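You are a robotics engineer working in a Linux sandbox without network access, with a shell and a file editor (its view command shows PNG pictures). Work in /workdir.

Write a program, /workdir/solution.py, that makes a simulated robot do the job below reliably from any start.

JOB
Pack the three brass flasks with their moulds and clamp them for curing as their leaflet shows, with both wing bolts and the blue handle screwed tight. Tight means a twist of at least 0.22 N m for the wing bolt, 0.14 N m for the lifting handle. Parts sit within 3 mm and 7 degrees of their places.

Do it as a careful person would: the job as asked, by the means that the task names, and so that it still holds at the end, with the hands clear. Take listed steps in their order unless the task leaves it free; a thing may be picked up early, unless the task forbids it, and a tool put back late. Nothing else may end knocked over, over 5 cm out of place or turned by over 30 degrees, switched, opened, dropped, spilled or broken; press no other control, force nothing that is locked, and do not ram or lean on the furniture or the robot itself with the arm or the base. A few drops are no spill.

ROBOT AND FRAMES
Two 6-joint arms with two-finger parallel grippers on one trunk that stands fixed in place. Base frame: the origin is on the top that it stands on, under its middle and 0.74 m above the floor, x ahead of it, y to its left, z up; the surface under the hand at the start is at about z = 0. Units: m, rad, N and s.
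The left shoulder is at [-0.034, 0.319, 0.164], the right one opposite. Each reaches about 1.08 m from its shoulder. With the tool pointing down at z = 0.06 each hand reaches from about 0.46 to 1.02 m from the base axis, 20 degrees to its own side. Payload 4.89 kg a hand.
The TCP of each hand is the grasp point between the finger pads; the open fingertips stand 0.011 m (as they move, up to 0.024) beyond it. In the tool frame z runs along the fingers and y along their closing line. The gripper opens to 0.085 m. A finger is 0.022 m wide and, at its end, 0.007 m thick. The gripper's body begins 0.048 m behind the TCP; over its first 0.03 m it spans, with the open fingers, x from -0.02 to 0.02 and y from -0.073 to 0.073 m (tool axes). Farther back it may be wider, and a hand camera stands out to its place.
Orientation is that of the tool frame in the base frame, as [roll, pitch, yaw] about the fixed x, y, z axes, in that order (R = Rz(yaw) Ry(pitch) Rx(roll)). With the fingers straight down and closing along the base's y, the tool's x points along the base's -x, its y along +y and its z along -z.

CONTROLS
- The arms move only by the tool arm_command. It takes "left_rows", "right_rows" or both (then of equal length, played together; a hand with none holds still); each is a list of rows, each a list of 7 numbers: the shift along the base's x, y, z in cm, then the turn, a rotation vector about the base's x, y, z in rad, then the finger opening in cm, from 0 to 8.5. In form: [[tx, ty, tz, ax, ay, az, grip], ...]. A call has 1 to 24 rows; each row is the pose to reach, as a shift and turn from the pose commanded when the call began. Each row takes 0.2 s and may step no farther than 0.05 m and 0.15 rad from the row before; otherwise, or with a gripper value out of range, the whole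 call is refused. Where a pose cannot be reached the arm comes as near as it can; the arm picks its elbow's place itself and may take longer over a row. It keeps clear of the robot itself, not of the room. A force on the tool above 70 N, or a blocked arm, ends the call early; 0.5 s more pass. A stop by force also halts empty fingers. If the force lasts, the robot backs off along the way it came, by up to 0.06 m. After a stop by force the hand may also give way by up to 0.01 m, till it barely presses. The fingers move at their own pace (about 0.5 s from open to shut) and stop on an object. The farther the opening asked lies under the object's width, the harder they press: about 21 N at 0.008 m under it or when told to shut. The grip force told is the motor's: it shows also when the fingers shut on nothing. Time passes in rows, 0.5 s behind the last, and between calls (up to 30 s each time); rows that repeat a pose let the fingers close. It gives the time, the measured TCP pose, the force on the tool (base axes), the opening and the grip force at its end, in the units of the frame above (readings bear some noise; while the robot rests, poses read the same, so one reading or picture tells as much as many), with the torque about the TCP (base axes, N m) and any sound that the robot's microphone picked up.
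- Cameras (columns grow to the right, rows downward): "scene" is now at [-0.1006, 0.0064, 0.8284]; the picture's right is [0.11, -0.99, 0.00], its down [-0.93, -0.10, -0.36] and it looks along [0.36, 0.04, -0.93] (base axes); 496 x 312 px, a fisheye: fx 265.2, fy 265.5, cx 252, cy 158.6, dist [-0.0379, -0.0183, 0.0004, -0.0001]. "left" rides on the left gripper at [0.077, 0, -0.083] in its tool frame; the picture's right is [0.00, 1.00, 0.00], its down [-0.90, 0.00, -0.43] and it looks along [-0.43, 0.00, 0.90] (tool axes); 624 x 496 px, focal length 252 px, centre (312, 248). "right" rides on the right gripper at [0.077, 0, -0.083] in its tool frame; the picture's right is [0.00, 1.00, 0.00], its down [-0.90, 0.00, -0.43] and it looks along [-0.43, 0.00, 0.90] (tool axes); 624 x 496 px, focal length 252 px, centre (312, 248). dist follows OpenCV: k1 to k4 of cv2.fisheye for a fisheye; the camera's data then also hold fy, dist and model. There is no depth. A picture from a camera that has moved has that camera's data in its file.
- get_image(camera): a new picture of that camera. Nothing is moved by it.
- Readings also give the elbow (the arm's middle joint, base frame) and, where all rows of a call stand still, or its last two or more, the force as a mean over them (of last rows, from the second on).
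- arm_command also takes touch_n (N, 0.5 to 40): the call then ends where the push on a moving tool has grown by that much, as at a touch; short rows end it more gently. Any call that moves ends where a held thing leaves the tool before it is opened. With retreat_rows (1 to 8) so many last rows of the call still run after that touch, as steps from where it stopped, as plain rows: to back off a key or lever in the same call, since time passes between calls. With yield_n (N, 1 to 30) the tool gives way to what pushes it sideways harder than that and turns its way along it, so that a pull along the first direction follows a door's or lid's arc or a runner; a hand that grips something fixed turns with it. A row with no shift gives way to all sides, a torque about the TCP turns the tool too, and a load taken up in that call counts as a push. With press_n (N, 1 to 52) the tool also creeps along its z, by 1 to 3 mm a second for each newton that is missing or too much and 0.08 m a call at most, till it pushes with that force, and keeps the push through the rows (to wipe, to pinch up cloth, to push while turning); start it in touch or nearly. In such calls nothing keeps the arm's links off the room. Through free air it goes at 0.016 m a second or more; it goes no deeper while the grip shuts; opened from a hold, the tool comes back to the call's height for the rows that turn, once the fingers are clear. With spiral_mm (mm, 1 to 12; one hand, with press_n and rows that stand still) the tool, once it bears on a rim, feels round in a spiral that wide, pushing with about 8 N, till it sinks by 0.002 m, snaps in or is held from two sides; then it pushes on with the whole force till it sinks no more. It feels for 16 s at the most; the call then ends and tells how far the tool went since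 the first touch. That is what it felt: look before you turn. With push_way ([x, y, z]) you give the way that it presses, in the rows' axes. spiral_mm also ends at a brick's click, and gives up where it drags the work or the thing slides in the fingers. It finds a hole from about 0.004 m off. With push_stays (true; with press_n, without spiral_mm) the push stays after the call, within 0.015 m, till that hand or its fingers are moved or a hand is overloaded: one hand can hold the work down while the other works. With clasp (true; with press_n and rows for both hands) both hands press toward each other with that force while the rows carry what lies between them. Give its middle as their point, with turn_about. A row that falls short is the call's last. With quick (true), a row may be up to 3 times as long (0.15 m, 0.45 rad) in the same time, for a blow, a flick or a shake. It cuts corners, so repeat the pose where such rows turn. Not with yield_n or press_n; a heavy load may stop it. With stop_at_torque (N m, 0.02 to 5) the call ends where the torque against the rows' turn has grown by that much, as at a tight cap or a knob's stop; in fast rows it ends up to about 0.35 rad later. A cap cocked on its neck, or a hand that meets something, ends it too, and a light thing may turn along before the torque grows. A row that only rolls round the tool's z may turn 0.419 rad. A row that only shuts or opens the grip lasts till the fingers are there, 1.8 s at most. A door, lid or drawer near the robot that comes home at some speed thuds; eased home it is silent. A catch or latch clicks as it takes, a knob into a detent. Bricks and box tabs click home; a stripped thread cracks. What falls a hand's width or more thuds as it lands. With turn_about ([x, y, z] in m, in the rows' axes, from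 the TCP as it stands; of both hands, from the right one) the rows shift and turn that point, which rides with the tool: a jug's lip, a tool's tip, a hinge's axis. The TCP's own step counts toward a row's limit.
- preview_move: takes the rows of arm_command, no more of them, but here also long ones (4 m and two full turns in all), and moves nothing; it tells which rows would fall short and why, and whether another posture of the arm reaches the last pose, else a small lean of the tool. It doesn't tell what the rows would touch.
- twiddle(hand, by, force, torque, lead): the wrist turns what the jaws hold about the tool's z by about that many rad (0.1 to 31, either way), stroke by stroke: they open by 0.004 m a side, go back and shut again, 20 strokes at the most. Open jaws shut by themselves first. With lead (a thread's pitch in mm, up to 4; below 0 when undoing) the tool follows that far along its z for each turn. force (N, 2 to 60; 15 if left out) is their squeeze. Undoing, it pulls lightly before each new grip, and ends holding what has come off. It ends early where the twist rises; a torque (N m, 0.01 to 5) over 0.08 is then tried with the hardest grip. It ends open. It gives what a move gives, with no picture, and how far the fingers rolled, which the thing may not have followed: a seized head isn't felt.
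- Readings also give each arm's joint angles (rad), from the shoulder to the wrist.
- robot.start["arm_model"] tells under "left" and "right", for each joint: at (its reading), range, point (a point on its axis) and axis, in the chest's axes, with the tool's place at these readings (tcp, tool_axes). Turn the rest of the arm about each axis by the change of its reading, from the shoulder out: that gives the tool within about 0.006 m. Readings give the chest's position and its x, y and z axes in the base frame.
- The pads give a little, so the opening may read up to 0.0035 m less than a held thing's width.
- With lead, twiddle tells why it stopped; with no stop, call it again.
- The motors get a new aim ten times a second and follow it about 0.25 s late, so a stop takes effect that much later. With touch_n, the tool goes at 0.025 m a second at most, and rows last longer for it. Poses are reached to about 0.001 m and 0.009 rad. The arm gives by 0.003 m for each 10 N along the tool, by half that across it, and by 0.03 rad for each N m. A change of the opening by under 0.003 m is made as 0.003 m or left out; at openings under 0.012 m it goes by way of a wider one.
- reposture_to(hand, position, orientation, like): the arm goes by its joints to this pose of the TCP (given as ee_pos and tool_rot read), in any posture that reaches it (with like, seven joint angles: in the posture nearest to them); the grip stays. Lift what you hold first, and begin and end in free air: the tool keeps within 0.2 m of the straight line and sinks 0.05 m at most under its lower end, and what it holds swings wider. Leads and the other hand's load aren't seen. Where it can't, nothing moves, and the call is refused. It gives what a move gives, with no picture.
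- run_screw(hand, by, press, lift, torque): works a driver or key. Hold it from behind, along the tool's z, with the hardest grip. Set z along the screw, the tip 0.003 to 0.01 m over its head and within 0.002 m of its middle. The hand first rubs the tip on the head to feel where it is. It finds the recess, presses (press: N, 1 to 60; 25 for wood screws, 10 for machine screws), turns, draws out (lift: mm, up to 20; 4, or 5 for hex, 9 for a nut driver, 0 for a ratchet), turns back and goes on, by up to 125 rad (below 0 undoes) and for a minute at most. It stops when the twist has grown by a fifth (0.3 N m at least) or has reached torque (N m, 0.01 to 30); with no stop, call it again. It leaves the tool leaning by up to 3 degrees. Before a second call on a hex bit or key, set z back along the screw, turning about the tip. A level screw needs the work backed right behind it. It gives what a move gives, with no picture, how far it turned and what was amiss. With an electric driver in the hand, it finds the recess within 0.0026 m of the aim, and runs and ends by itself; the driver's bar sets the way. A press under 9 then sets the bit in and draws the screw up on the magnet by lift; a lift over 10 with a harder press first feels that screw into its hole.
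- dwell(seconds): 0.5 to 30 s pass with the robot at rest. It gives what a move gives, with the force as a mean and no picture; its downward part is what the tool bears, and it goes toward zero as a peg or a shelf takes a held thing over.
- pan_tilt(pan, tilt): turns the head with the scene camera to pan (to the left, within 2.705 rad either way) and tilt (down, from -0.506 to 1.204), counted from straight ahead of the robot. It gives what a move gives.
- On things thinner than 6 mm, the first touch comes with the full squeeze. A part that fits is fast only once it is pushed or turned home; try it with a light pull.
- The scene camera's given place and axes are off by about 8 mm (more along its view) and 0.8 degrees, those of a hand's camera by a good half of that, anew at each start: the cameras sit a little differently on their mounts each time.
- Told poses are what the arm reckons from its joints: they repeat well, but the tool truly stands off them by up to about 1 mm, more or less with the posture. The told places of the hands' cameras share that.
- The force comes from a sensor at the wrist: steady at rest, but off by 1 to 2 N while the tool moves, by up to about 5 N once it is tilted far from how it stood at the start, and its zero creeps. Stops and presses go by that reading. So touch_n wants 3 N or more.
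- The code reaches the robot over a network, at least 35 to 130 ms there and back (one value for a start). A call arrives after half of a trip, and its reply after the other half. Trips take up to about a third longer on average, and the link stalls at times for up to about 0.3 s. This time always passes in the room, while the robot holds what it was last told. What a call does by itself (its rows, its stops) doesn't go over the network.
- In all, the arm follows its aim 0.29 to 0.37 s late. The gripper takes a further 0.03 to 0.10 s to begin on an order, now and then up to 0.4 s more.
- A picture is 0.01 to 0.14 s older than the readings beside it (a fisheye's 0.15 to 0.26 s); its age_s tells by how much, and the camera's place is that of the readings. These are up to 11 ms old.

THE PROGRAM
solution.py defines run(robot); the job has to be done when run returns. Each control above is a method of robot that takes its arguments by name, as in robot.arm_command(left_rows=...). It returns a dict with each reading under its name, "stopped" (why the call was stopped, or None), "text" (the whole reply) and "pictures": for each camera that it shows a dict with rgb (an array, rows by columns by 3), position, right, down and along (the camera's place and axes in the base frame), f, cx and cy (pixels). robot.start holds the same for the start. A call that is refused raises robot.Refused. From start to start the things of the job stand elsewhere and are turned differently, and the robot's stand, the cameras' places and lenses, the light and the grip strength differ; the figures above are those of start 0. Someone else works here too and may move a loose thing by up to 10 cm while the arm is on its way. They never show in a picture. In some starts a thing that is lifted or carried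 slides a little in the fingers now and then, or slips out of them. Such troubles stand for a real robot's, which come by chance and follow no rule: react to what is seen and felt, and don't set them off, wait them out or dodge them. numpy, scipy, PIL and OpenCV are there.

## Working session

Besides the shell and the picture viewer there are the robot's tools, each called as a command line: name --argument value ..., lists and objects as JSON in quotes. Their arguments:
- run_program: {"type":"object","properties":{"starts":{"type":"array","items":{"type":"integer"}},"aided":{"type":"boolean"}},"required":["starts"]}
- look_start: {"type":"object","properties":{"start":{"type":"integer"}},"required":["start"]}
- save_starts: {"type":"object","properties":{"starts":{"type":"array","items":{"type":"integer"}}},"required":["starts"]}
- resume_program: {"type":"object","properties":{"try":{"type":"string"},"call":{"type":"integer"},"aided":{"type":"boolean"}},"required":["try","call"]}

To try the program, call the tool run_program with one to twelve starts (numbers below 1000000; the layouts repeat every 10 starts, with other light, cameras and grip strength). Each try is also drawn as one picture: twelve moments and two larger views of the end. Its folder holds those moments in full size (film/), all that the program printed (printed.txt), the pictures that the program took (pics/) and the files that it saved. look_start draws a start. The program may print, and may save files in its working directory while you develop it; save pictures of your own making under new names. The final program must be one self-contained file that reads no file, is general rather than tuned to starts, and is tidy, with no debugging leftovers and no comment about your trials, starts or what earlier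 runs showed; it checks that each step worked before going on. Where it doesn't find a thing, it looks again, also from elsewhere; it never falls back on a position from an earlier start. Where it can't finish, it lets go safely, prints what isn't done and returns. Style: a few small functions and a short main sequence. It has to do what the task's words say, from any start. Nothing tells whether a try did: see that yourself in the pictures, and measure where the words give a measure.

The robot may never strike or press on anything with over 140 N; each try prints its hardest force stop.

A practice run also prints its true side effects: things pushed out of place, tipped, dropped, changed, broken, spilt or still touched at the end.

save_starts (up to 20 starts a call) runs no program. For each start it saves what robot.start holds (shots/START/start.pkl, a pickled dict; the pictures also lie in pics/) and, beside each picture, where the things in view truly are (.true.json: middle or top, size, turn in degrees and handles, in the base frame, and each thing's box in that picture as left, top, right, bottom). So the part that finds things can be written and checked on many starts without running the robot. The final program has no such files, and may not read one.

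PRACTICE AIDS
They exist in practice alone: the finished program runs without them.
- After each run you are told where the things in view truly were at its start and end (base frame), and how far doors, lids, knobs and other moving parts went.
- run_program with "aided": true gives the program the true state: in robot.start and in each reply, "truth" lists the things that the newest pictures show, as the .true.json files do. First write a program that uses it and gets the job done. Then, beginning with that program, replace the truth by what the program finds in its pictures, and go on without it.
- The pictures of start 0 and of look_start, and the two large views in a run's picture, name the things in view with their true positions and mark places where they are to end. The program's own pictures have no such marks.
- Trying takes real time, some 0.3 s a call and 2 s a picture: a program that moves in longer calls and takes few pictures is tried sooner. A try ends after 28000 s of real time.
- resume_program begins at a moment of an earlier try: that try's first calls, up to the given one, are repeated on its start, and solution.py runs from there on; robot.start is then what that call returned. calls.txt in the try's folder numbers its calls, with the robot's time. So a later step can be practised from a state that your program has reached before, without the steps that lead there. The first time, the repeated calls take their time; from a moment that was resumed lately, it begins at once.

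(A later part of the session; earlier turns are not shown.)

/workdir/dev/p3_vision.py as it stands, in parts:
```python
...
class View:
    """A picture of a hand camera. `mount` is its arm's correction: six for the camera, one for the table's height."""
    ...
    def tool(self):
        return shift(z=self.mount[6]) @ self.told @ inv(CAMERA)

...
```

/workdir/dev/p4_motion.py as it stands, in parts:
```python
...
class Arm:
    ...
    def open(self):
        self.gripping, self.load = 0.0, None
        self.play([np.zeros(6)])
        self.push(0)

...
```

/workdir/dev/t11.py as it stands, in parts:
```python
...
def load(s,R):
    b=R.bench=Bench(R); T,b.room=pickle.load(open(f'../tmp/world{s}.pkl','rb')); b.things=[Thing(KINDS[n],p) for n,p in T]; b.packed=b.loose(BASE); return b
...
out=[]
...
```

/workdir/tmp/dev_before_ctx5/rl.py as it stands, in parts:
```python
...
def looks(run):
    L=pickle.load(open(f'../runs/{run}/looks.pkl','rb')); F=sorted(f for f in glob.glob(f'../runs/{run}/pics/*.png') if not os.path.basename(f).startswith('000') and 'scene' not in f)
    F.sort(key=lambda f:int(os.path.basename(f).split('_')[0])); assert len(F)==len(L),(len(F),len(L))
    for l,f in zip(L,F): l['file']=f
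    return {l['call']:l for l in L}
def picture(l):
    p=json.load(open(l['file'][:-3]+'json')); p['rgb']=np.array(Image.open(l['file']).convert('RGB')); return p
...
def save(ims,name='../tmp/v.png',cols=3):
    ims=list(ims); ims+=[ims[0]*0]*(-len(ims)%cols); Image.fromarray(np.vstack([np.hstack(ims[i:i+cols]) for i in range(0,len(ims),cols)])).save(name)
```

```bash
cd /workdir/dev; cat rl.py; cat > t82.py <<'EOF'
from rl import *
import glob
for r in sorted(glob.glob('../runs/041_*')):
    L=looks(r.split('/')[-1]); ks=sorted(L)
    print(r[-7:], [((L[k]['tool']-L[k]['aim'])[:3,3]*1000).round(1).tolist() for k in ks[:5]])
EOF
python3 t82.py; grep -n "class View" -A45 p3_vision.py
```

```text
from t11 import *
import glob
from PIL import Image
def looks(run):
    L=pickle.load(open(f'../runs/{run}/looks.pkl','rb')); F=sorted(f for f in glob.glob(f'../runs/{run}/pics/*.png') if not os.path.basename(f).startswith('000') and 'scene' not in f)
    F.sort(key=lambda f:int(os.path.basename(f).split('_')[0])); assert len(F)==len(L),(len(F),len(L))
    for l,f in zip(L,F): l['file']=f
    return {l['call']:l for l in L}
def picture(l):
    p=json.load(open(l['file'][:-3]+'json')); p['rgb']=np.array(Image.open(l['file']).convert('RGB')); return p
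def view_of(l):
    v=View(picture(l),l['mount'].copy(),l['opening']); return v
def scene_of(l): return [Thing(KINDS[n],p) for n,p in l['things']]
def held_of(l): return Thing(KINDS[l['load'][0]],l['tool']@l['load'][1])
def d6(a,b): d=offset(a,b); return np.r_[d[:3]*1000,d[3:]/DEG].round(1)
def crop(im,v,p,k,w=150,h=150):
    u=(v.pixels(np.array(p))*k).astype(int); x=np.clip(u[0]-w*k//2,0,im.shape[1]-w*k); y=np.clip(u[1]-h*k//2,0,im.shape[0]-h*k); return im[y:y+h*k,x:x+w*k]
def save(ims,name='../tmp/v.png',cols=3):
    ims=list(ims); ims+=[ims[0]*0]*(-len(ims)%cols); Image.fromarray(np.vstack([np.hstack(ims[i:i+cols]) for i in range(0,len(ims),cols)])).save(name)
start40 [[0.9, -0.5, -1.1], [0.2, -0.8, -1.1], [0.5, 0.0, -0.2], [0.1, 0.4, -0.1], [0.9, 0.2, -0.1]]
start41 [[1.2, 0.0, -0.6], [0.3, -0.4, -0.9], [0.2, 0.1, -0.6], [0.3, 0.3, -0.5], [0.2, -0.1, -0.3]]
start42 [[-0.8, -1.7, -4.8]]
start43 [[0.7, -0.4, -1.1], [0.4, 0.0, -0.9], [0.3, -0.1, -0.6], [0.1, 0.3, -0.8], [-0.1, -0.2, 0.0]]
start44 [[1.0, -0.7, -1.5], [0.6, 0.1, -1.1], [0.2, 0.2, -1.1], [0.6, -0.7, -0.6], [0.7, 0.3, -0.6]]
start45 [[-0.6, 0.2, -0.7], [-0.5, -0.0, -0.8], [-0.8, 0.0, -1.1], [-0.1, -0.0, -0.2], [-0.4, -0.2, 0.3]]
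start46 [[0.3, -0.1, -1.3], [0.2, -0.4, -0.8], [0.0, -0.3, -0.5], [0.1, 0.1, 0.0], [0.5, -0.5, -0.1]]
start47 [[-0.9, -0.3, -1.1], [-0.6, -0.5, -0.7], [-0.6, 0.1, -0.9], [0.1, 0.3, -0.3], [-0.4, -0.3, -0.3]]
start48 [[-0.9, 0.4, -1.6], [-0.7, 0.0, -0.7], [-0.1, 0.6, -0.9], [0.0, 0.1, -0.5], [-0.5, 0.3, -0.7]]
start49 [[-0.4, 0.8, -0.4], [-0.4, 0.2, -0.9], [-0.6, 0.2, -0.5], [0.1, 0.2, -0.1], [0.1, -0.4, -0.3]]
24:class View:
25-    """A picture of a hand camera. `mount` is its arm's correction: six for the camera, one for the table's height."""
26-
27-    def __init__(self, picture, mount, opening):
28-        self.focus, self.centre, self.mount = picture["f"], np.array([picture["cx"], picture["cy"]]), mount
29-        self.told = shift(*picture["position"])
30-        self.told[:3, :3] = Rotation.from_matrix(np.c_[picture["right"], picture["down"], picture["along"]]).as_matrix()
31-        self.clear = np.zeros(picture["rgb"].shape[:2], "u1")
32-        self.clear[4:-4, 4:-4] = 1
33-        spheres = hand_spheres(opening)
34-        for point, radius in zip(apply(inv(CAMERA @ twist(mount)), spheres[:, :3]), spheres[:, 3]):
35-            if point[2] > radius + 0.005:
36-                pixel = np.int32(self.centre + self.focus * point[:2] / point[2])
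37-                cv2.circle(self.clear, pixel.tolist(), int(self.focus * radius / point[2]) + 2, 0, -1)
38-        rgb = np.log(cv2.GaussianBlur(picture["rgb"].astype("f4"), (0, 0), 0.6) + 12)
39-        red, green, blue = cv2.split(rgb - np.median(rgb[::4, ::4][self.clear[::4, ::4] > 0], axis=0))
40-        self.colours = np.dstack([(red + green + blue) / 3, (red - blue) * 1.2, (red + blue - 2 * green) * 0.6])
41-        self.highlights = {RED: np.maximum(np.exp(red) - 1.1 * np.exp(green), 0), STEEL: gleam(self.colours, 13)}
42-
43-    def highlight(self, colour):
44-        """A picture in which what has a colour is bright."""
45-        if colour not in self.highlights:
46-            self.highlights[colour] = 0.4 * self.colours @ unit(np.multiply(colour, [1e-4, 1, 1])).astype("f4")
47-        return self.highlights[colour]
48-
49-    @property
50-    def pose(self):
51-        return shift(z=self.mount[6]) @ self.told @ twist(self.mount)
52-
53-    @property
54-    def tool(self):
55-        return shift(z=self.mount[6]) @ self.told @ inv(CAMERA)
56-
57-    def pixels(self, points):
58-        local = apply(inv(self.pose), points)
59-        return (self.centre + self.focus * local[..., :2] / np.maximum(local[..., 2:], 1e-3)).astype("f4")
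60-
61-    def shows(self, points):
62-        return cv2.remap(self.clear, np.atleast_2d(self.pixels(points))[None], None, cv2.INTER_NEAREST)[0] > 0
63-
64-
65-def hidden(solids, points, eye, skin):
66-    """Which points have a solid, thinned by skin, between them and the eye."""
67-    near = solids[..., :3] @ points.T + solids[..., 3:] + skin
68-    far = (solids[..., :3] @ eye + solids[..., 3] + skin)[..., None]
69-    crossing = near / np.where(near == far, 1e-12, near - far)
```

```bash
cd /workdir/runs; cut -c1-260 041_start46/log.txt | tail -150
```

```text
 118  253.6 refit 0.3 base+3 s 0.67 moved [0.1 0.2 0.2] 
 127  288.5 examine lid 4 views 0.37 at [ 287.  -362.3   45.6] tilt 154 
 167  438.6 find_again  lid  FAILED the lid is not to be found
 167  438.6 recover  FAILED the lid is not to be found
 167  438.6 == recover
 189  505.3 refit 0.3 base+3 s 0.67 moved [-0.1  0.1  0.1] 
 198  540.0 examine lid 4 views 0.42 at [ 286.4 -365.3   30.2] tilt 48 
 235  680.8 find_again  lid  FAILED the lid is not to be found
 235  680.8 recover  FAILED the lid is not to be found
 235  680.8 == recover
 256  743.9 refit 0.3 base+3 s 0.65 moved [-0.  -0.1  0.1] 
 265  778.2 examine lid 4 views 0.41 at [ 289.5 -357.1   31.7] tilt 60 
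 304  922.4 find_again  lid  FAILED the lid is not to be found
 304  922.4 recover  FAILED the lid is not to be found
 304  922.4 == recover
 327  988.0 refit 0.3 base+3 s 0.67 moved [-0.1 -0.3  0.2] 
 336 1022.4 examine lid 4 views 0.34 at [ 289.4 -365.5   40.5] tilt 41 
 374 1166.3 find_again  lid  FAILED the lid is not to be found
 374 1166.3 recover  FAILED the lid is not to be found
 374 1166.3 == recover
 396 1230.7 refit 0.3 base+3 s 0.67 moved [-0.2  0.1  0.1] 
 405 1265.1 examine lid 4 views 0.39 at [ 288.9 -364.    33.7] tilt 42 
 443 1408.8 find_again  lid  FAILED the lid is not to be found
 443 1408.8 recover  FAILED the lid is not to be found
 443 1408.8 == recover
 465 1473.7 refit 0.3 base+3 s 0.66 moved [ 0.1 -0.1  0.2] 
 474 1508.4 examine lid 4 views 0.59 at [ 289.8 -362.2   27. ] tilt 27 
 474 1508.4 find_again lid from [ 179.7 -647.5   -0. ] to [ 286.8 -364.2   19.9] tilt 27 fallen True 
 474 1508.4 recover [('handl', [451.0, -558.0, 27.0], 0), ('lid', [287.0, -364.0, 20.0], 27)]
 474 1508.4 == lid
 480 1546.2 refit 0.5 lid+0 s 0.80 moved [ 0.5 -0.  -0.3] 
 484 1553.1 take lid right cost 12.6 tilt 1 aside 0 w 0.0480 g 31.0
 486 1556.1 sight_load lid s 0.78/0.79 slid [-2.2 -0.1 -0.   0.  -0. ] (free [-2.5 -0.4  0.3]) 
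 486 1556.1 refit 0.3 base+3 s 0.70 moved [-0.2  0.6 -0.3] 
 488 1560.6 set_down right True miss [-0.1  0.6  0.5  0.1 -0.2 -0. ] F [-0.5 -0.6 -2.3]
 491 1563.1 refit 0.3 base+3 s 0.70 moved [-0.  -0.3 -0.1] 
 491 1563.1 refit 0.4 lid+0 s 0.84 moved [-0.1  0.2 -0.3] 
 491 1563.1 insert lid on seat [ -0.1   0.5 179.8] on base [  0.3   0.3 179.4]
 491 1563.1 == lower half
 497 1578.8 refit 0.5 lower half+0 s 0.72 moved [ 0.5 -1.   0.3] 
 501 1585.8 take lower half left cost 0.6 tilt 1 aside 0 w 0.0480 g 31.4
 503 1587.8 sight_load lower half s 0.62/0.66 slid [-0.1 -0.4 -0.   0.1 -0. ] (free [-0.5 -0.8  0.6]) 
 503 1587.8 refit 0.3 base+4 s 0.67 moved [0.1 0.2 0.4] 
 505 1592.6 set_down left True miss [-0.3 -0.3  1.4  0.2 -0.2  0.1] F [ 1.2  0.3 -1.9]
 508 1595.1 refit 0.3 base+4 s 0.67 moved [-0.1  0.  -0.3] 
 508 1595.1 refit 0.4 lower half+0 s 0.77 moved [-0.2 -0.9 -0.1] 
 508 1595.1 insert lower half on seat [-0.2 -1.   0.2] on base [ -0.   -0.8 180. ]
 508 1595.1 == blue mould
 510 1601.2 refit 0.5 blue mould+0 s 0.72 moved [-0.4 -1.   0.7] 
 514 1608.2 take blue mould left cost 0.9 tilt 1 aside 0 w 0.0384 g 31.7
 516 1611.3 sight_load blue mould s 0.69/0.70 slid [-0.4 -0.3  0.  -0.   0. ] (free [-0.8 -0.4  1. ]) 
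 516 1611.3 refit 0.3 base+5 s 0.61 moved [-0.1 -0.7  0. ] 
 518 1616.0 set_down left True miss [-0.4 -0.5  0.4 -0.   0.1  0.1] F [1.1 0.9 1.4]
 521 1618.5 refit 0.3 base+5 s 0.68 moved [-0.1  0.2  0.1] 
 521 1618.5 refit 0.4 blue mould+0 s 0.54 moved [-0.4  0.3  0.2] 
 521 1618.5 insert blue mould on seat [  -0.3    0.1 -180. ] on base [-0.3 -0.2  0. ]
 521 1618.5 == upper half
 523 1623.2 refit 0.5 upper half+0 s 0.79 moved [-1.1  0.   0.4] 
 527 1630.2 take upper half left cost 0.1 tilt 1 aside 0 w 0.0480 g 31.3
 529 1632.6 sight_load upper half s 0.67/0.73 slid [ 0.3 -0.4  0.   0.   0. ] (free [-0.4 -0.3  1.2]) 
 529 1632.6 refit 0.3 base+6 s 0.67 moved [0.  0.1 0. ] 
 531 1637.4 set_down left True miss [ 0.5  0.2  0.4 -0.   0.1 -0.3] F [ 1.   0.3 -1. ]
 534 1639.9 refit 0.3 base+6 s 0.66 moved [-0.4 -0.2  0. ] 
 534 1639.9 refit 0.4 upper half+0 s 0.75 moved [ 0.3  0.1 -0.4] 
 534 1639.9 insert upper half on seat [  0.6   0.3 179.6] on base [ 0.6  0.  -0.4]
 534 1639.9 == lid
 536 1658.4 refit 0.5 lid+0 s 0.76 moved [-0.7  0.2  0.6] 
 540 1665.3 take lid left cost 1.4 tilt 16 aside 0 w 0.0480 g 31.4
 542 1667.8 sight_load lid s 0.77/0.81 slid [-0.4 -0.3  0.   0.   0. ] (free [-0.3  0.3  0.2]) 
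 542 1667.8 refit 0.3 base+7 s 0.77 moved [ 0.5  0.3 -0.2] 
 544 1672.5 set_down left True miss [-0.  -0.6  0.3  0.   0.1 -0.1] F [ 1.2  0.3 -1.4]
 547 1675.0 refit 0.3 base+7 s 0.76 moved [-0.3 -0.5  0.8] 
 547 1675.0 refit 0.4 lid+0 s 0.87 moved [ 0.1 -0.9 -0. ] 
 547 1675.0 insert lid on seat [ 0.4 -0.4 -0.8] on base [ 0.7 -0.4 -0.9]
 547 1675.0 == lower half
 549 1677.7 refit 0.5 lower half+0 s 0.74 moved [-1.1 -0.7  0.7] 
 553 1684.7 take lower half left cost 0.1 tilt 1 aside 0 w 0.0480 g 31.9
 555 1687.2 sight_load lower half s 0.66/0.70 slid [-0.5 -0.4  0.  -0.1  0. ] (free [-0.8 -0.4  1.5]) 
 555 1687.2 refit 0.3 base+8 s 0.62 moved [ 0.2  0.3 -0.4] 
 557 1692.2 set_down left True miss [ 0.7 -0.6  0.5 -0.1 -0.1  0.1] F [ 0.8  0.2 -1.6]
 560 1694.7 refit 0.3 base+8 s 0.57 moved [-0.2 -0.1 -0. ] 
 560 1694.7 refit 0.4 lower half+0 s 0.70 moved [ 0.6 -0.5 -0.1] 
 560 1694.7 insert lower half on seat [ 0.8 -0.4 -0.1] on base [ 1.  -0.6 -0.4]
 560 1694.7 == pink mould
 563 1698.9 refit 0.5 pink mould+0 s 0.76 moved [ 0.7 -0.3  0.9] 
 567 1705.8 take pink mould left cost 0.3 tilt 1 aside 0 w 0.0384 g 31.2
 570 1709.9 sight_load pink mould s 0.67/0.74 slid [ 0.1 -0.3  0.   0.   0. ] (free [0.5 0.7 0.3]) 
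 570 1709.9 refit 0.3 base+9 s 0.63 moved [-0.3 -0.  -0.2] 
 572 1714.8 set_down left True miss [-0.5 -0.7 -0.2 -0.1 -0.1  0.1] F [ 1.  -0.1  0.9]
 575 1717.3 refit 0.3 base+9 s 0.63 moved [0.2 0.1 0.4] 
 575 1717.3 refit 0.4 pink mould+0 s 0.66 moved [ 0.2 -0.2  0.3] 
 575 1717.3 insert pink mould on seat [ 0.  -0.3 -0.1] on base [ 0.4 -0.5 -0.3]
 575 1717.3 == upper half
 584 1773.3 draw_out right right from [ 194.6 -490.5   32.1] to [ 246.6 -490.5   32.1]
 584 1773.3 insert  upper half  FAILED the upper half had to be slid out of a cramped place
 584 1773.3 == recover
 608 1814.5 refit 0.3 base+10 s 0.58 moved [0.2 0.1 0. ] 
 612 1834.2 examine upper half 2 views 0.84 at [ 230.6 -490.3    9.5] tilt 1 
 612 1834.2 find_again upper half from [ 191.4 -490.7    0. ] to [ 230.5 -490.7    0. ] tilt 0 fallen False 
 612 1834.2 recover [('handl', [451.0, -558.0, 27.0], 0), ('lid', [287.0, -364.0, 20.0], 27)]
 612 1834.2 == upper half
 614 1839.5 refit 0.5 upper half+0 s 0.73 moved [ 0.4 -0.1 -0.3] 
 618 1846.5 take upper half left cost 9.2 tilt 24 aside 0 w 0.0480 g 31.8
 621 1850.2 sight_load upper half s 0.69/0.72 slid [-1.5 -0.3 -0.   0.   0. ] (free [-2.2 -0.2  0.6]) 
 621 1850.2 refit 0.3 base+10 s 0.58 moved [-0.4  0.5 -0.3] 
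 623 1854.9 set_down left False miss [-0.  -0.2  9.   0.1 -0.3  0.2] F [ 1.  -0.6 -1.9]
 626 1857.4 sight_load upper half s 0.73/0.71 slid [-0.1  0.   0.   0.1  0. ] (free [-0.8 -0.2  1. ]) 
 626 1857.4 refit 0.3 base+10 s 0.56 moved [-0.9  0.4 -1. ] 
 628 1862.4 set_down left True miss [ 0.  -1.  -0.4 -0.1  0.  -0.3] F [ 1.3 -0.8 -1.3]
 631 1865.0 refit 0.3 base+10 s 0.55 moved [ 1.  -0.3  1.2] 
 631 1865.0 refit 0.4 upper half+0 s 0.74 moved [-0.6  0.7 -0.3] 
 631 1865.0 insert upper half on seat [ -1.7   1.  178.5] on base [ -1.3   0.8 178.3]
 631 1865.0 == lid
 631 1865.0 insert  lid  FAILED there is no room to take the lid
 631 1865.0 == recover
 653 1921.7 refit 0.3 base+11 s 0.61 moved [-0.4  0.2  0.1] 
 653 1921.7 recover [('handl', [451.0, -558.0, 27.0], 0), ('lid', [287.0, -364.0, 20.0], 27)]
 653 1921.7 == lid
 653 1921.7 insert  lid  FAILED there is no room to take the lid
 653 1921.7 == recover
 676 1980.8 refit 0.3 base+11 s 0.59 moved [-0.2  0.1  0. ] 
 676 1980.8 recover [('handl', [451.0, -558.0, 27.0], 0), ('lid', [287.0, -364.0, 20.0], 27)]
 676 1980.8 == lid
 676 1980.8 insert  lid  FAILED there is no room to take the lid
 676 1980.8 == recover
 699 2042.9 refit 0.3 base+11 s 0.59 moved [-0.2  0.3 -0.1] 
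 699 2042.9 recover [('handl', [451.0, -558.0, 27.0], 0), ('lid', [287.0, -364.0, 20.0], 27)]
 699 2042.9 == lid
 699 2042.9 insert  lid  FAILED there is no room to take the lid
 699 2042.9 == recover
 724 2105.5 refit 0.3 base+11 s 0.60 moved [-0.1  0.  -0.2] 
 724 2105.5 recover [('handl', [451.0, -558.0, 27.0], 0), ('lid', [287.0, -364.0, 20.0], 27)]
 724 2105.5 == lid
 724 2105.5 insert  lid  FAILED there is no room to take the lid
 724 2105.5 == recover
 746 2163.3 refit 0.3 base+11 s 0.61 moved [-0.1  0.1  0.1] 
 746 2163.3 recover [('handl', [451.0, -558.0, 27.0], 0), ('lid', [287.0, -364.0, 20.0], 27)]
 746 2163.3 == lid
 746 2163.3 insert  lid  FAILED there is no room to take the lid
 746 2163.3 == recover
 768 2220.9 refit 0.3 base+11 s 0.61 moved [-0.3  0.5  0.1] 
 768 2220.9 recover [('handl', [451.0, -558.0, 27.0], 0), ('lid', [287.0, -364.0, 20.0], 27)]
 768 2220.9 == lid
 768 2220.9 insert  lid  FAILED there is no room to take the lid
 768 2220.9 == recover
 791 2282.5 refit 0.3 base+11 s 0.61 moved [-0.3  0.4 -0. ] 
 791 2282.5 recover [('handl', [451.0, -558.0, 27.0], 0), ('lid', [287.0, -364.0, 20.0], 27)]
 791 2282.5 == lid
 791 2282.5 insert  lid  FAILED there is no room to take the lid
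 793 2303.6 end
```

```bash
cd /workdir/runs; cut -c1-260 041_start46/log.txt | head -48; ls 041_start46/pics | head -80 | tr '\n' ' '; ls 041_start46/film
```

```text
  15   23.9 recognise 6 views, missing []
  26   65.9 calibrate left [-2.7 -1.  -5.  -0.9 -0.9 -3.6  0.9]
  41  109.2 calibrate right [-3.   7.5 -8.3  2.1 -6.9  8.6  0.6]
  41  109.2 == lower half
  46  124.9 refit 0.5 lower half+0 s 0.77 moved [-0.8 -1.   0.3] 
  50  131.8 take lower half left cost 0.5 tilt 1 aside 0 w 0.0480 g 31.2
  53  135.4 sight_load lower half s 0.70/0.70 slid [-0.  -0.3 -0.   0.  -0. ] (free [-0.2 -0.2  0.1]) 
  53  135.4 refit 0.3 base+0 s 0.78 moved [ 0.1 -1.  -0. ] 
  55  140.8 set_down left True miss [ 0.5 -0.1  1.2 -0.3 -0.2  0. ] F [ 0.   0.1 -1.7]
  58  143.3 refit 0.3 base+0 s 0.71 moved [-0.3 -0.1  0.2] 
  58  143.3 refit 0.4 lower half+0 s 0.77 moved [ 0.3  0.6 -0. ] 
  58  143.3 insert lower half on seat [ 0.6  0.7 -0.2] on base [ 0.6  0.7 -0.2]
  58  143.3 == yellow mould
  61  147.6 refit 0.5 yellow mould+0 s 0.70 moved [-0.2 -0.4 -0.6] 
  65  153.9 take yellow mould left cost 0.3 tilt 1 aside 0 w 0.0384 g 30.9
  67  156.8 sight_load yellow mould s 0.42/0.70 slid [-0.9 -0.3 -3.7  0.   0.8] (free [-0.9 -3.7  0.8]) 
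  67  156.8 refit 0.3 base+1 s 0.76 moved [ 0.2  0.  -0.1] 
  69  161.8 set_down left True miss [ 0.5 -0.2 -0.2 -0.2  0.  -0.1] F [ 0.3 -0.8  0.5]
  72  164.3 refit 0.3 base+1 s 0.71 moved [ 0.1 -0.1  0.1] 
  72  164.3 refit 0.4 yellow mould+0 s 0.70 moved [ 0.7 -0.7  0.1] 
  72  164.3 insert yellow mould on seat [ 0.6 -0.6  0. ] on base [ 0.8 -0.4 -0. ]
  72  164.3 == upper half
  74  169.7 refit 0.5 upper half+0 s 0.73 moved [ 0.5 -0.1  0.5] 
  78  176.6 take upper half left cost 2.7 tilt 24 aside 0 w 0.0480 g 31.4
  81  180.1 sight_load upper half s 0.68/0.82 slid [ 0.1 -0.4  0.  -0.   0. ] (free [0.3 0.8 0.8]) 
  81  180.1 refit 0.3 base+2 s 0.79 moved [ 0.1  0.  -0.7] 
  83  184.9 set_down left True miss [ 0.1 -0.8 -0.1 -0.1 -0.1  0.1] F [ 0.2 -1.1 -1.7]
  86  187.4 refit 0.3 base+2 s 0.65 moved [-0.8  0.5  0.7] 
  86  187.4 refit 0.4 upper half+0 s 0.70 moved [ 0.  -0.2 -0.2] 
  86  187.4 insert upper half on seat [ 0.8 -0.8 -0.9] on base [ 1.  -0.5 -1. ]
  86  187.4 == lid
  91  206.5 refit 0.5 lid+0 s 0.79 moved [ 1.2 -0.4 -0. ] 
  95  213.6    ! right stopped in row 5 (right hand): the held thing left the tool; the commanded pose is now the measured one [] [-0.7, -0.3, -0.6]
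  95  213.6    play failed: the right hand does not hold its part miss [-0.2  0.4  0.8 -0.1  0.   0.1] F [-0.7 -0.3 -0.6] at [ 179.6 -646.7   81.4] q [-1.63, -0.52, 2.66, 2.14, 1.57, -0.33] 
  95  213.6 take  lid  FAILED the right hand does not hold its part
  95  213.6 insert  lid  FAILED the right hand does not hold its part
  95  213.6 == recover
 118  253.6 refit 0.3 base+3 s 0.67 moved [0.1 0.2 0.2] 
 127  288.5 examine lid 4 views 0.37 at [ 287.  -362.3   45.6] tilt 154 
 167  438.6 find_again  lid  FAILED the lid is not to be found
 167  438.6 recover  FAILED the lid is not to be found
 167  438.6 == recover
 189  505.3 refit 0.3 base+3 s 0.67 moved [-0.1  0.1  0.1] 
 198  540.0 examine lid 4 views 0.42 at [ 286.4 -365.3   30.2] tilt 48 
 235  680.8 find_again  lid  FAILED the lid is not to be found
 235  680.8 recover  FAILED the lid is not to be found
 235  680.8 == recover
 256  743.9 refit 0.3 base+3 s 0.65 moved [-0.  -0.1  0.1] 
000_left.json 000_left.png 000_right.json 000_right.png 000_scene.json 000_scene.png 006_left.json 006_left.png 009_left.json 009_left.png 011_left.json 011_left.png 013_left.json 013_left.png 016_left.json 016_left.png 018_left.json 018_left.png 021_left.json 021_left.png 023_left.json 023_left.png 026_left.json 026_left.png 030_left.json 030_left.png 033_left.json 033_left.png 042_right.json 042_right.png 044_right.json 044_right.png 047_right.json 047_right.png 051_right.json 051_right.png 054_right.json 054_right.png 061_left.json 061_left.png 069_left.json 069_left.png 075_left.json 075_left.png 078_left.json 078_left.png 085_left.json 085_left.png 091_left.json 091_left.png 094_left.json 094_left.png 102_left.json 102_left.png 107_left.json 107_left.png 113_right.json 113_right.png 126_left.json 126_left.png 128_left.json 128_left.png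 131_left.json 131_left.png 133_left.json 133_left.png 135_left.json 135_left.png 137_left.json 137_left.png 140_left.json 140_left.png 142_left.json 142_left.png 144_left.json 144_left.png 147_left.json 147_left.png 149_left.json 149_left.png 00_0s.png
01_58s.png
02_117s.png
03_170s.png
04_295s.png
05_468s.png
06_765s.png
07_1064s.png
08_1341s.png
09_1611s.png
10_2001s.png
11_2304s.png
```

View /workdir/runs/041_start46/film.png

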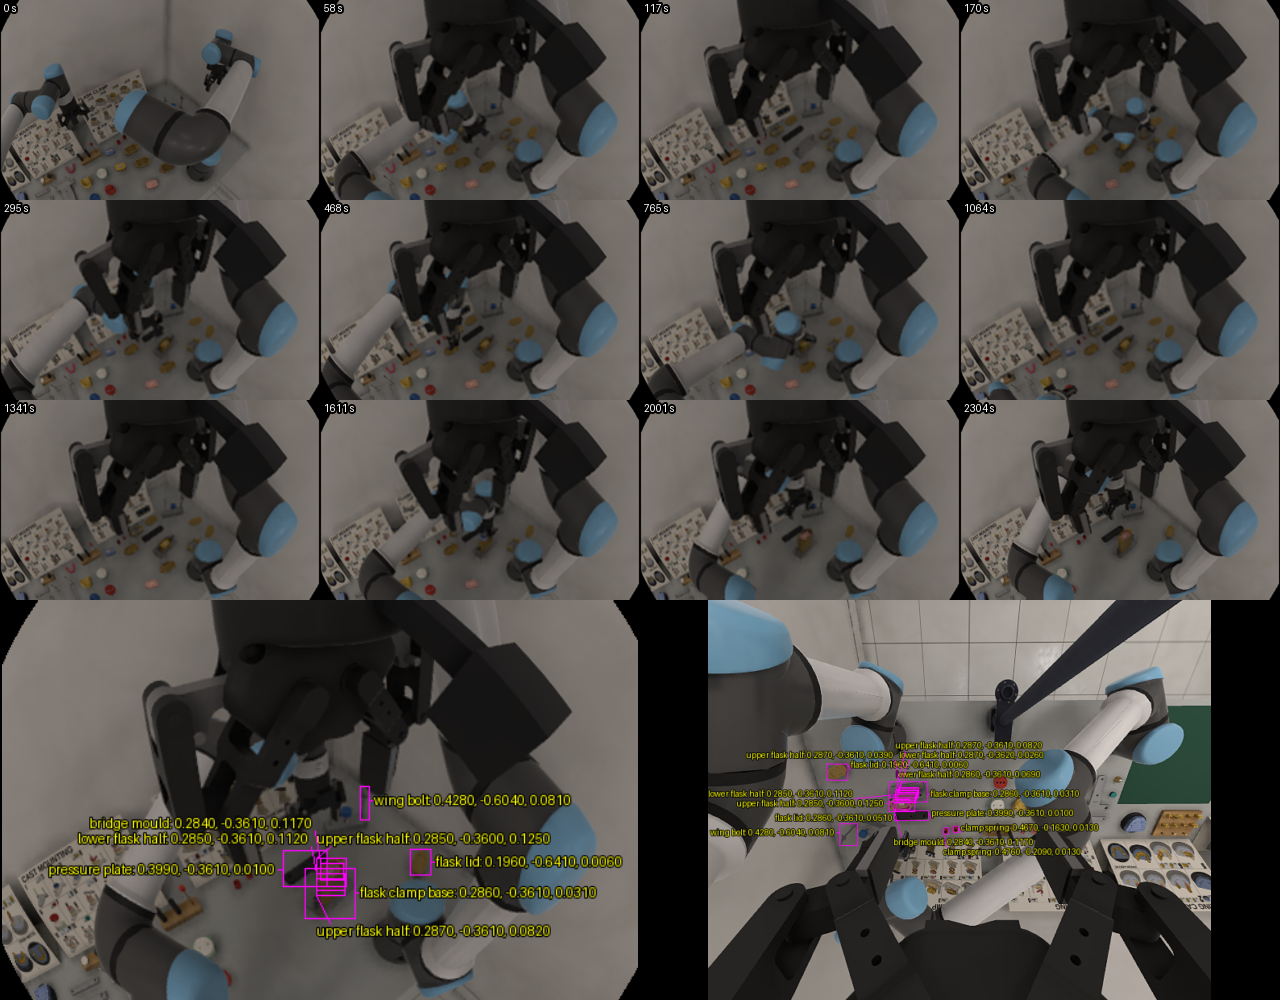

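```bash
cd /workdir/dev; sed -n 64,284p p3_vision.py; sed -n 340,380p p3_vision.py
```

```text
def hidden(solids, points, eye, skin):
    """Which points have a solid, thinned by skin, between them and the eye."""
    near = solids[..., :3] @ points.T + solids[..., 3:] + skin
    far = (solids[..., :3] @ eye + solids[..., 3] + skin)[..., None]
    crossing = near / np.where(near == far, 1e-12, near - far)
    enter = np.where(near > 0, np.where(far > 0, 2, crossing), 0).max(1)
    leave = np.where(far > 0, np.where(near > 0, -1, crossing), 1).min(1)
    return (enter < leave).any(0)


def facing(edges, rays):
    """Which edges show along the rays to the eye, if nothing hides them."""
    one, other = ((rays * edges[:, k:k + 3]).sum(1) > 1e-6 for k in (6, 9))
    return np.where(edges[:, 12] > 0, one ^ other, one | other)


def visible_edges(view, thing, scene):
    """The indices of the thing's edge points that the view should show."""
    edges, eye = thing.kind.edges, view.pose[:3, 3]
    own_eye = apply(inv(thing.pose), eye)
    points = thing.points
    index = np.flatnonzero(facing(edges, own_eye - edges[:, :3]) & view.shows(points))
    index = index[~hidden(thing.kind.solids, edges[index, :3], own_eye, 3e-4)]
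    ray = unit(eye - points.mean(0))
    for other in scene:
        if other is not thing and len(index) and norm(np.cross(other.place - points.mean(0), ray)) < 0.2:
            index = index[~hidden(other.solids, points[index], eye, 2e-4)]
    return index


def match_edges(view, thing, points, tangents, reach):
    """Looks across each edge for a step in colour; gives the normals, the steps' offsets and their strengths."""
    pixels, kind = view.pixels(points), thing.kind
    along = unit(view.pixels(points + tangents * MM) - pixels)
    across = along[:, ::-1] * [1, -1]
    steps = np.arange(-reach - 1, reach + 1.01, 0.5)
    grid = pixels[:, None, None] + steps[:, None, None] * across[:, None, None] \
        + np.array([[-1.5], [0], [1.5]]) * along[:, None, None]
    image = view.highlight(kind.colour) if kind.by_outline else view.colours
    samples = cv2.remap(image, grid.reshape(len(points), -1, 2).astype("f4"), None, cv2.INTER_CUBIC,
                        borderMode=cv2.BORDER_REPLICATE).reshape(*grid.shape[:3], -1).mean(2)
    rises, inward = samples[:, 2:] - samples[:, :-2], np.sign(((view.pixels(thing.middle) - pixels) * across).sum(1))
    slope = np.maximum(rises[..., 0] * inward[:, None], 0) if kind.by_outline else norm(rises, axis=2)
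    before, here, after, steps = slope[:, :-2], slope[:, 1:-1], slope[:, 2:], steps[2:-2]
    peaks = here * ((here >= before) & (here > after))
    best = np.arange(len(points)), np.argmax(np.sqrt(peaks) * np.exp(-0.8 * (steps / reach) ** 2), axis=1)
    between = (before - after)[best] / np.minimum((before - 2 * here + after)[best], -1e-6)
    return across, steps[best[1]] + 0.25 * np.clip(between, -1, 1), peaks[best]


def matches(view, thing, index, reach):
    """Offsets (px) and strengths of the picture's edges, and how they change with the thing's pose and the mount."""
    own, camera = thing.kind.edges[index], view.pose
    points = apply(thing.pose, own[:, :3])
    across, offsets, strengths = match_edges(view, thing, points, own[:, 3:6] @ thing.pose[:3, :3].T, reach)
    local = apply(inv(camera), points)
    in_camera = np.c_[across, -(across * local[:, :2]).sum(1) / local[:, 2]] * view.focus / local[:, 2:]
    in_base = in_camera @ camera[:3, :3].T
    in_thing = in_base @ thing.pose[:3, :3]
    return offsets, strengths, np.c_[in_thing, np.cross(own[:, :3] - thing.kind.points.mean(0), in_thing),
                                     -in_camera, -np.cross(local, in_camera), -in_base[:, 2]]


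def fit(views, things, trust, scene=(), reaches=(7, 7, 5, 4, 3, 2, 2), mount=None):
    """Moves the things, and the camera's mount if given, till their edges lie on those in the views."""
    starts, count = [thing.pose for thing in things], 6 * len(things)
    stiffness = np.r_[np.tile(trust, len(things)), MOUNT * (1e-6 if mount is None else 1)] ** -2.0
    state = np.r_[np.zeros(count), np.zeros(7) if mount is None else mount]
    for turn_no, reach in enumerate(reaches):
        if turn_no % 3 == 0:
            seen = [(view, k, visible_edges(view, thing, scene)) for view in views for k, thing in enumerate(things)]
        normal, pull = np.diag(stiffness), -stiffness * state
        for view, k, index in seen:
            if len(index) >= 8:
                offsets, strengths, slopes = matches(view, things[k], index, reach)
                weights = strengths ** 2 / (strengths ** 2 + 0.05 ** 2) / (1 + (offsets / (0.3 * reach)) ** 2)
                columns = np.r_[6 * k:6 * k + 6, count:count + 7]
                normal[np.ix_(columns, columns)] += slopes.T @ (slopes * weights[:, None])
                pull[columns] += slopes.T @ (weights * offsets)
        state += np.linalg.solve(normal, pull)
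        for thing, start, step in zip(things, starts, state[:count].reshape(-1, 6)):
            middle = thing.kind.points.mean(0)
            thing.pose = start @ shift(*middle) @ twist(step) @ shift(*-middle)
        if mount is not None:
            mount[:] = state[count:]


def support(views, thing, scene=()):
    """The share of the thing's edges that the views bear out, 0 to 1; near views count most."""
    found = total = 0.0
    for view in views:
        index = visible_edges(view, thing, scene)
        if len(index) >= 8:
            offsets, strengths, slopes = matches(view, thing, index, 2)
            weights = (slopes[:, :3] ** 2).sum(1)
            found += weights @ (np.minimum(strengths / 0.06, 1) * np.exp(-offsets ** 2))
            total += weights.sum()
    return found / max(total, 1e-9)


# ---------------------------------------------------------------- finding

CELL = 0.002
TABLE = np.stack(np.meshgrid(np.arange(0.0, 0.68, CELL), np.arange(-0.82, 0.32, CELL), indexing="ij"), axis=-1)


def mosaic(views, height):
    """The views seen from above at a height and blended: colours, and edges as doubled-angle vectors."""
    points = np.dstack([TABLE, np.full(TABLE.shape[:2], height)])
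    total, weights = 0.0, 1e-3
    for view in views:
        pixels, rays = view.pixels(points), view.pose[:3, 3] - points
        colours = cv2.remap(view.colours, pixels, None, cv2.INTER_LINEAR)
        dx, dy = (cv2.Sobel(colours, cv2.CV_32F, *order, scale=0.125) for order in ((0, 1), (1, 0)))
        edges = np.dstack([(dx ** 2 - dy ** 2).sum(2), (2 * dx * dy).sum(2)])
        edges /= (dx ** 2 + dy ** 2).sum(2, keepdims=True) + 0.03 ** 2
        weight = cv2.remap(view.clear, pixels, None, cv2.INTER_NEAREST) * (rays[..., 2] / (rays ** 2).sum(2)) ** 6
        total, weights = total + np.dstack([colours, edges]) * weight[..., None], weights + weight
    blend = (total / weights[..., None]).astype("f4")
    return blend[..., :3], cv2.GaussianBlur(blend[..., 3:], (0, 0), 0.9)


def correlate(image, points, values):
    """For each cell, the mean of image x values at the points around it."""
    cells = np.round(points / CELL).astype(int)
    half = np.abs(cells).max()
    kernel = np.zeros((2 * half + 1, 2 * half + 1), "f4")
    np.add.at(kernel, tuple((cells + half).T), values / len(points))
    return cv2.filter2D(image, -1, kernel, borderType=cv2.BORDER_CONSTANT)


def proposals(views, kind, rest, count):
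    """The likeliest poses of a kind that lies as `rest` does, each with how well its colour agrees."""
    edges = kind.edges[facing(kind.edges, rest[2, :3]) & ~hidden(kind.solids, kind.points, 9 * rest[2, :3], 3e-4)]
    points, tangents = apply(rest, edges[:, :3]), edges[:, 3:6] @ rest[:3, :3].T
    radii = norm(points[:, :2], axis=1)
    height = points[radii.argmax(), 2]
    level = np.abs(points[:, 2] - height) < 0.008
    points, angles = points[level, :2], 2 * np.arctan2(tangents[level, 1], tangents[level, 0])
    colours, steps = mosaic(views, height)
    spread = np.r_[0.4, [0.12 + 0.22 * norm(kind.colour[1:])] * 2]
    alike = np.exp(-0.5 * (((colours - kind.colour) / spread) ** 2).sum(2)).astype("f4")
    if kind is silhouette(BOLT):
        alike *= np.minimum(gleam(colours, 7) / 0.12, 1)
    step = np.pi if kind.is_round and rest[2, 2] > 0.9 else min(0.008 / radii.max(), 0.3)
    scores, tints, yaws = [], [], np.arange(0, np.pi, step / 2 if kind is silhouette(BOLT) else step)
    for yaw in yaws:
        turned = points @ turn("z", yaw)[:2, :2].T
        tint = correlate(alike, turned * 0.92, 1.0)
        if not kind.is_round:
            middle = correlate(alike, turned * 0.3, 1.0)
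            tint *= 1 - middle if kind.hollow else np.sqrt(np.abs(middle))
        outline = correlate(steps[..., 0].copy(), turned, -np.cos(angles + 2 * yaw)) \
            + correlate(steps[..., 1].copy(), turned, -np.sin(angles + 2 * yaw))
        scores.append(outline * tint)
        tints.append(tint)
    scores = np.array(scores)
    best = scores.max(0)
    peaks = np.argwhere((best == cv2.dilate(best, np.ones((15, 15)))) & (best > 0.02))
    found = []
    for i, j in sorted(peaks, key=lambda cell: -best[tuple(cell)])[:count]:
        k = scores[:, i, j].argmax()
        found.append((Thing(kind, shift(*TABLE[i, j]) @ turn("z", yaws[k] - np.pi) @ rest), tints[k][i, j]))
    return found


IN_RACK = {HANDLE: shift(z=0.027), BOLT: shift(z=0.004)}


def identify(views, kinds):
    """Finds things of the listed kinds; each place goes to the kind that fits it best."""
    rated = []
    for kind in dict.fromkeys(kinds):
        for thing, tint in proposals(views, kind, IN_RACK.get(kind, np.eye(4)), 7 if kind.colour[1] > 0.7 else 4):
            fit(views, [thing], UPRIGHT, reaches=(5, 5, 4, 3, 2))
            rated.append((support(views, thing) * min(1.0, tint / 0.45), thing))
    found, wanted = [], list(kinds)
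    for score, thing in sorted(rated, key=lambda pair: -pair[0]):
        if score > 0.33 and thing.kind in wanted and all(norm((thing.place - other.place)[:2]) > 0.025 for other in found):
            found.append(thing)
            wanted.remove(thing.kind)
    return found


def standing(kind):
    """The trust in the pose of a part that stands upright; a bolt may lean in its hole."""
    return LEANING if kind is BOLT else UPRIGHT


def best_fit(views, kind, poses, trust, scene):
    """The thing that the views bear out best, fitted from each of the poses, and its support."""
    things = [Thing(kind, pose) for pose in poses]
    for thing in things:
        fit(views, [thing], trust, scene)
    return max(((thing, support(views, thing, scene)) for thing in things), key=lambda pair: pair[1])


def resting(kind, attitude):
    """The pose in which a part lies on the table in some attitude, with its middle over the origin."""
    return shift(*-apply(attitude, kind.middle)[:2], -apply(attitude, kind.points)[:, 2].min()) @ attitude


def rating(views, thing, scene):
    """The thing's support, less the share of it that would lie under the table or on other things' edges."""
    points = thing.points[::2]
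    is_taken = cdist(points, np.vstack([other.points for other in scene])).min(1) < 0.002
    return support(views, thing, scene) - np.mean(is_taken | (points[:, 2] < -0.001))


def guesses(views, kind, poses, scene, earlier):
    """Where a part may be, best first: at one of the poses, or lying anyhow where earlier views showed no such thing."""
    shape, levels = silhouette(kind), (0, 0.017, 0.034, poses[-1][2, 3])
    things = [Thing(shape, pose) for pose in poses]
    for attitude, z in itertools.product((np.eye(4), turn("y", np.pi / 2), turn("x", np.pi / 2)), levels):
        things += [thing for thing, _ in proposals(views, shape, shift(z=z) @ resting(shape, attitude), 8)]
    scores = {}
    for k, thing in enumerate(things):
        fit(views, [thing], TUMBLED, reaches=(9, 7, 5, 4, 3, 2))
        scores[thing] = rating(views, thing, scene) - (0.1 if k < len(poses) else support(earlier, thing))
    return [Thing(kind, thing.pose) for thing in sorted(things, key=scores.get, reverse=True)]
    return Thing(kind, seen.pose, has_fallen=True)


def rack_round(views, handle):
    """The grey rack shows poorly from afar, so it is sought round the blue handle that stands in its middle."""
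    poses = [shift(*handle.place[:2]) @ turn("z", -yaw) for yaw in np.arange(0, np.pi, 10 * DEG)]
    return best_fit(views, RACK, poses, UPRIGHT * [0.3, 0.3, 1, 1, 1, 1], [handle])


def steps_across(brightness, frame, gaps, along):
    """How the table's brightness changes along a frame's x, on a grid in that frame."""
    x, y = np.meshgrid(gaps, along, indexing="ij")
    cells = ((apply(frame, np.dstack([x, y, 0 * x]))[..., :2] - TABLE[0, 0]) / CELL).astype("f4")
    band = cv2.remap(brightness, cells[..., ::-1], None, cv2.INTER_LINEAR, borderMode=cv2.BORDER_REPLICATE)
    return band[2:] - band[:-2]


def boundary(brightness, middle, yaws, least):
    """The nearest long straight edge on the table beyond `least`, as a frame on it with x pointing outward."""
    gaps, along = np.arange(least, least + 0.25, CELL), np.arange(-0.14, 0.14, 0.005)
    frames = [shift(*middle) @ turn("z", yaw) for yaw in yaws]
    steps = [np.abs(np.median(steps_across(brightness, frame, gaps, along), axis=1)) for frame in frames]
    strongest = np.max(steps, axis=0)
    peaks = np.flatnonzero((strongest > 0.5 * strongest.max()) & (strongest >= np.roll(strongest, -1)))
    return frames[np.argmax(steps, axis=0)[peaks[0]]] @ shift(x=gaps[peaks[0] + 1])


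def right_end(brightness, frame, length):
    """The y in its frame at which an edge of some length begins that has something bright behind it."""
    along = np.arange(-length, length, CELL)
    steps = np.clip(steps_across(brightness, frame, (-0.006, 0, 0.006), along)[0], 0, 0.15)
    return along[np.convolve(steps, np.ones(round(length / CELL)), "valid").argmax()]
```

save_starts --starts '[42,44]'

```text
shots/42: start.pkl, pics/000_scene.true.json, pics/000_right.true.json, pics/000_left.true.json
shots/44: start.pkl, pics/000_scene.true.json, pics/000_right.true.json, pics/000_left.true.json
```

```bash
cd /workdir/dev; cat > t83.py <<'EOF'
from rl import *
import glob
for s in sorted(glob.glob('../shots/*/start.pkl'),key=lambda f:int(f.split('/')[2])):
    st=pickle.load(open(s,'rb')); out=[]
    for side in ('left','right'):
        v=View(st['pictures'][side],np.zeros(7),0.085)
        out.append(((v.tool[:3,3]-st[side+'_ee_pos'])*1000).round(1))
    print(s,*out)
L=looks('041_start44'); 
ims=[picture(l)['rgb'] for l in list(L.values())[:6]]
save(ims)
EOF
python3 t83.py
```

```text
../shots/0/start.pkl [-0.7 -0.3 -1.3] [ 0.5 -0.1  0.3]
../shots/1/start.pkl [-0.6  0.3 -0.9] [ 0.4 -1.1  0.7]
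../shots/2/start.pkl [ 0.4  0.5 -0.7] [-0.8  0.3  0.1]
../shots/3/start.pkl [ 0.4  0.2 -1. ] [-0.6  0.2  0. ]
../shots/4/start.pkl [-0.7 -0.1 -0.9] [ 0.3 -0.3  0.4]
../shots/5/start.pkl [ 0.4 -0.9 -0.8] [-0.1  0.5  0.4]
../shots/6/start.pkl [-0.4 -0.6 -1.1] [0.6 0.5 0.4]
../shots/7/start.pkl [ 0.9  0.5 -1. ] [-1.   0.2  0.6]
../shots/8/start.pkl [-0.   0.6 -0.8] [-0.3 -0.6  0.4]
../shots/9/start.pkl [-0.5 -0.2 -0.8] [0.7 0.4 0.3]
../shots/42/start.pkl [ 0.9  0.  -4.6] [ 0.4 -0.6  0.4]
../shots/44/start.pkl [ 1.2  0.1 -1.3] [-0.7  0.4  0.4]
```

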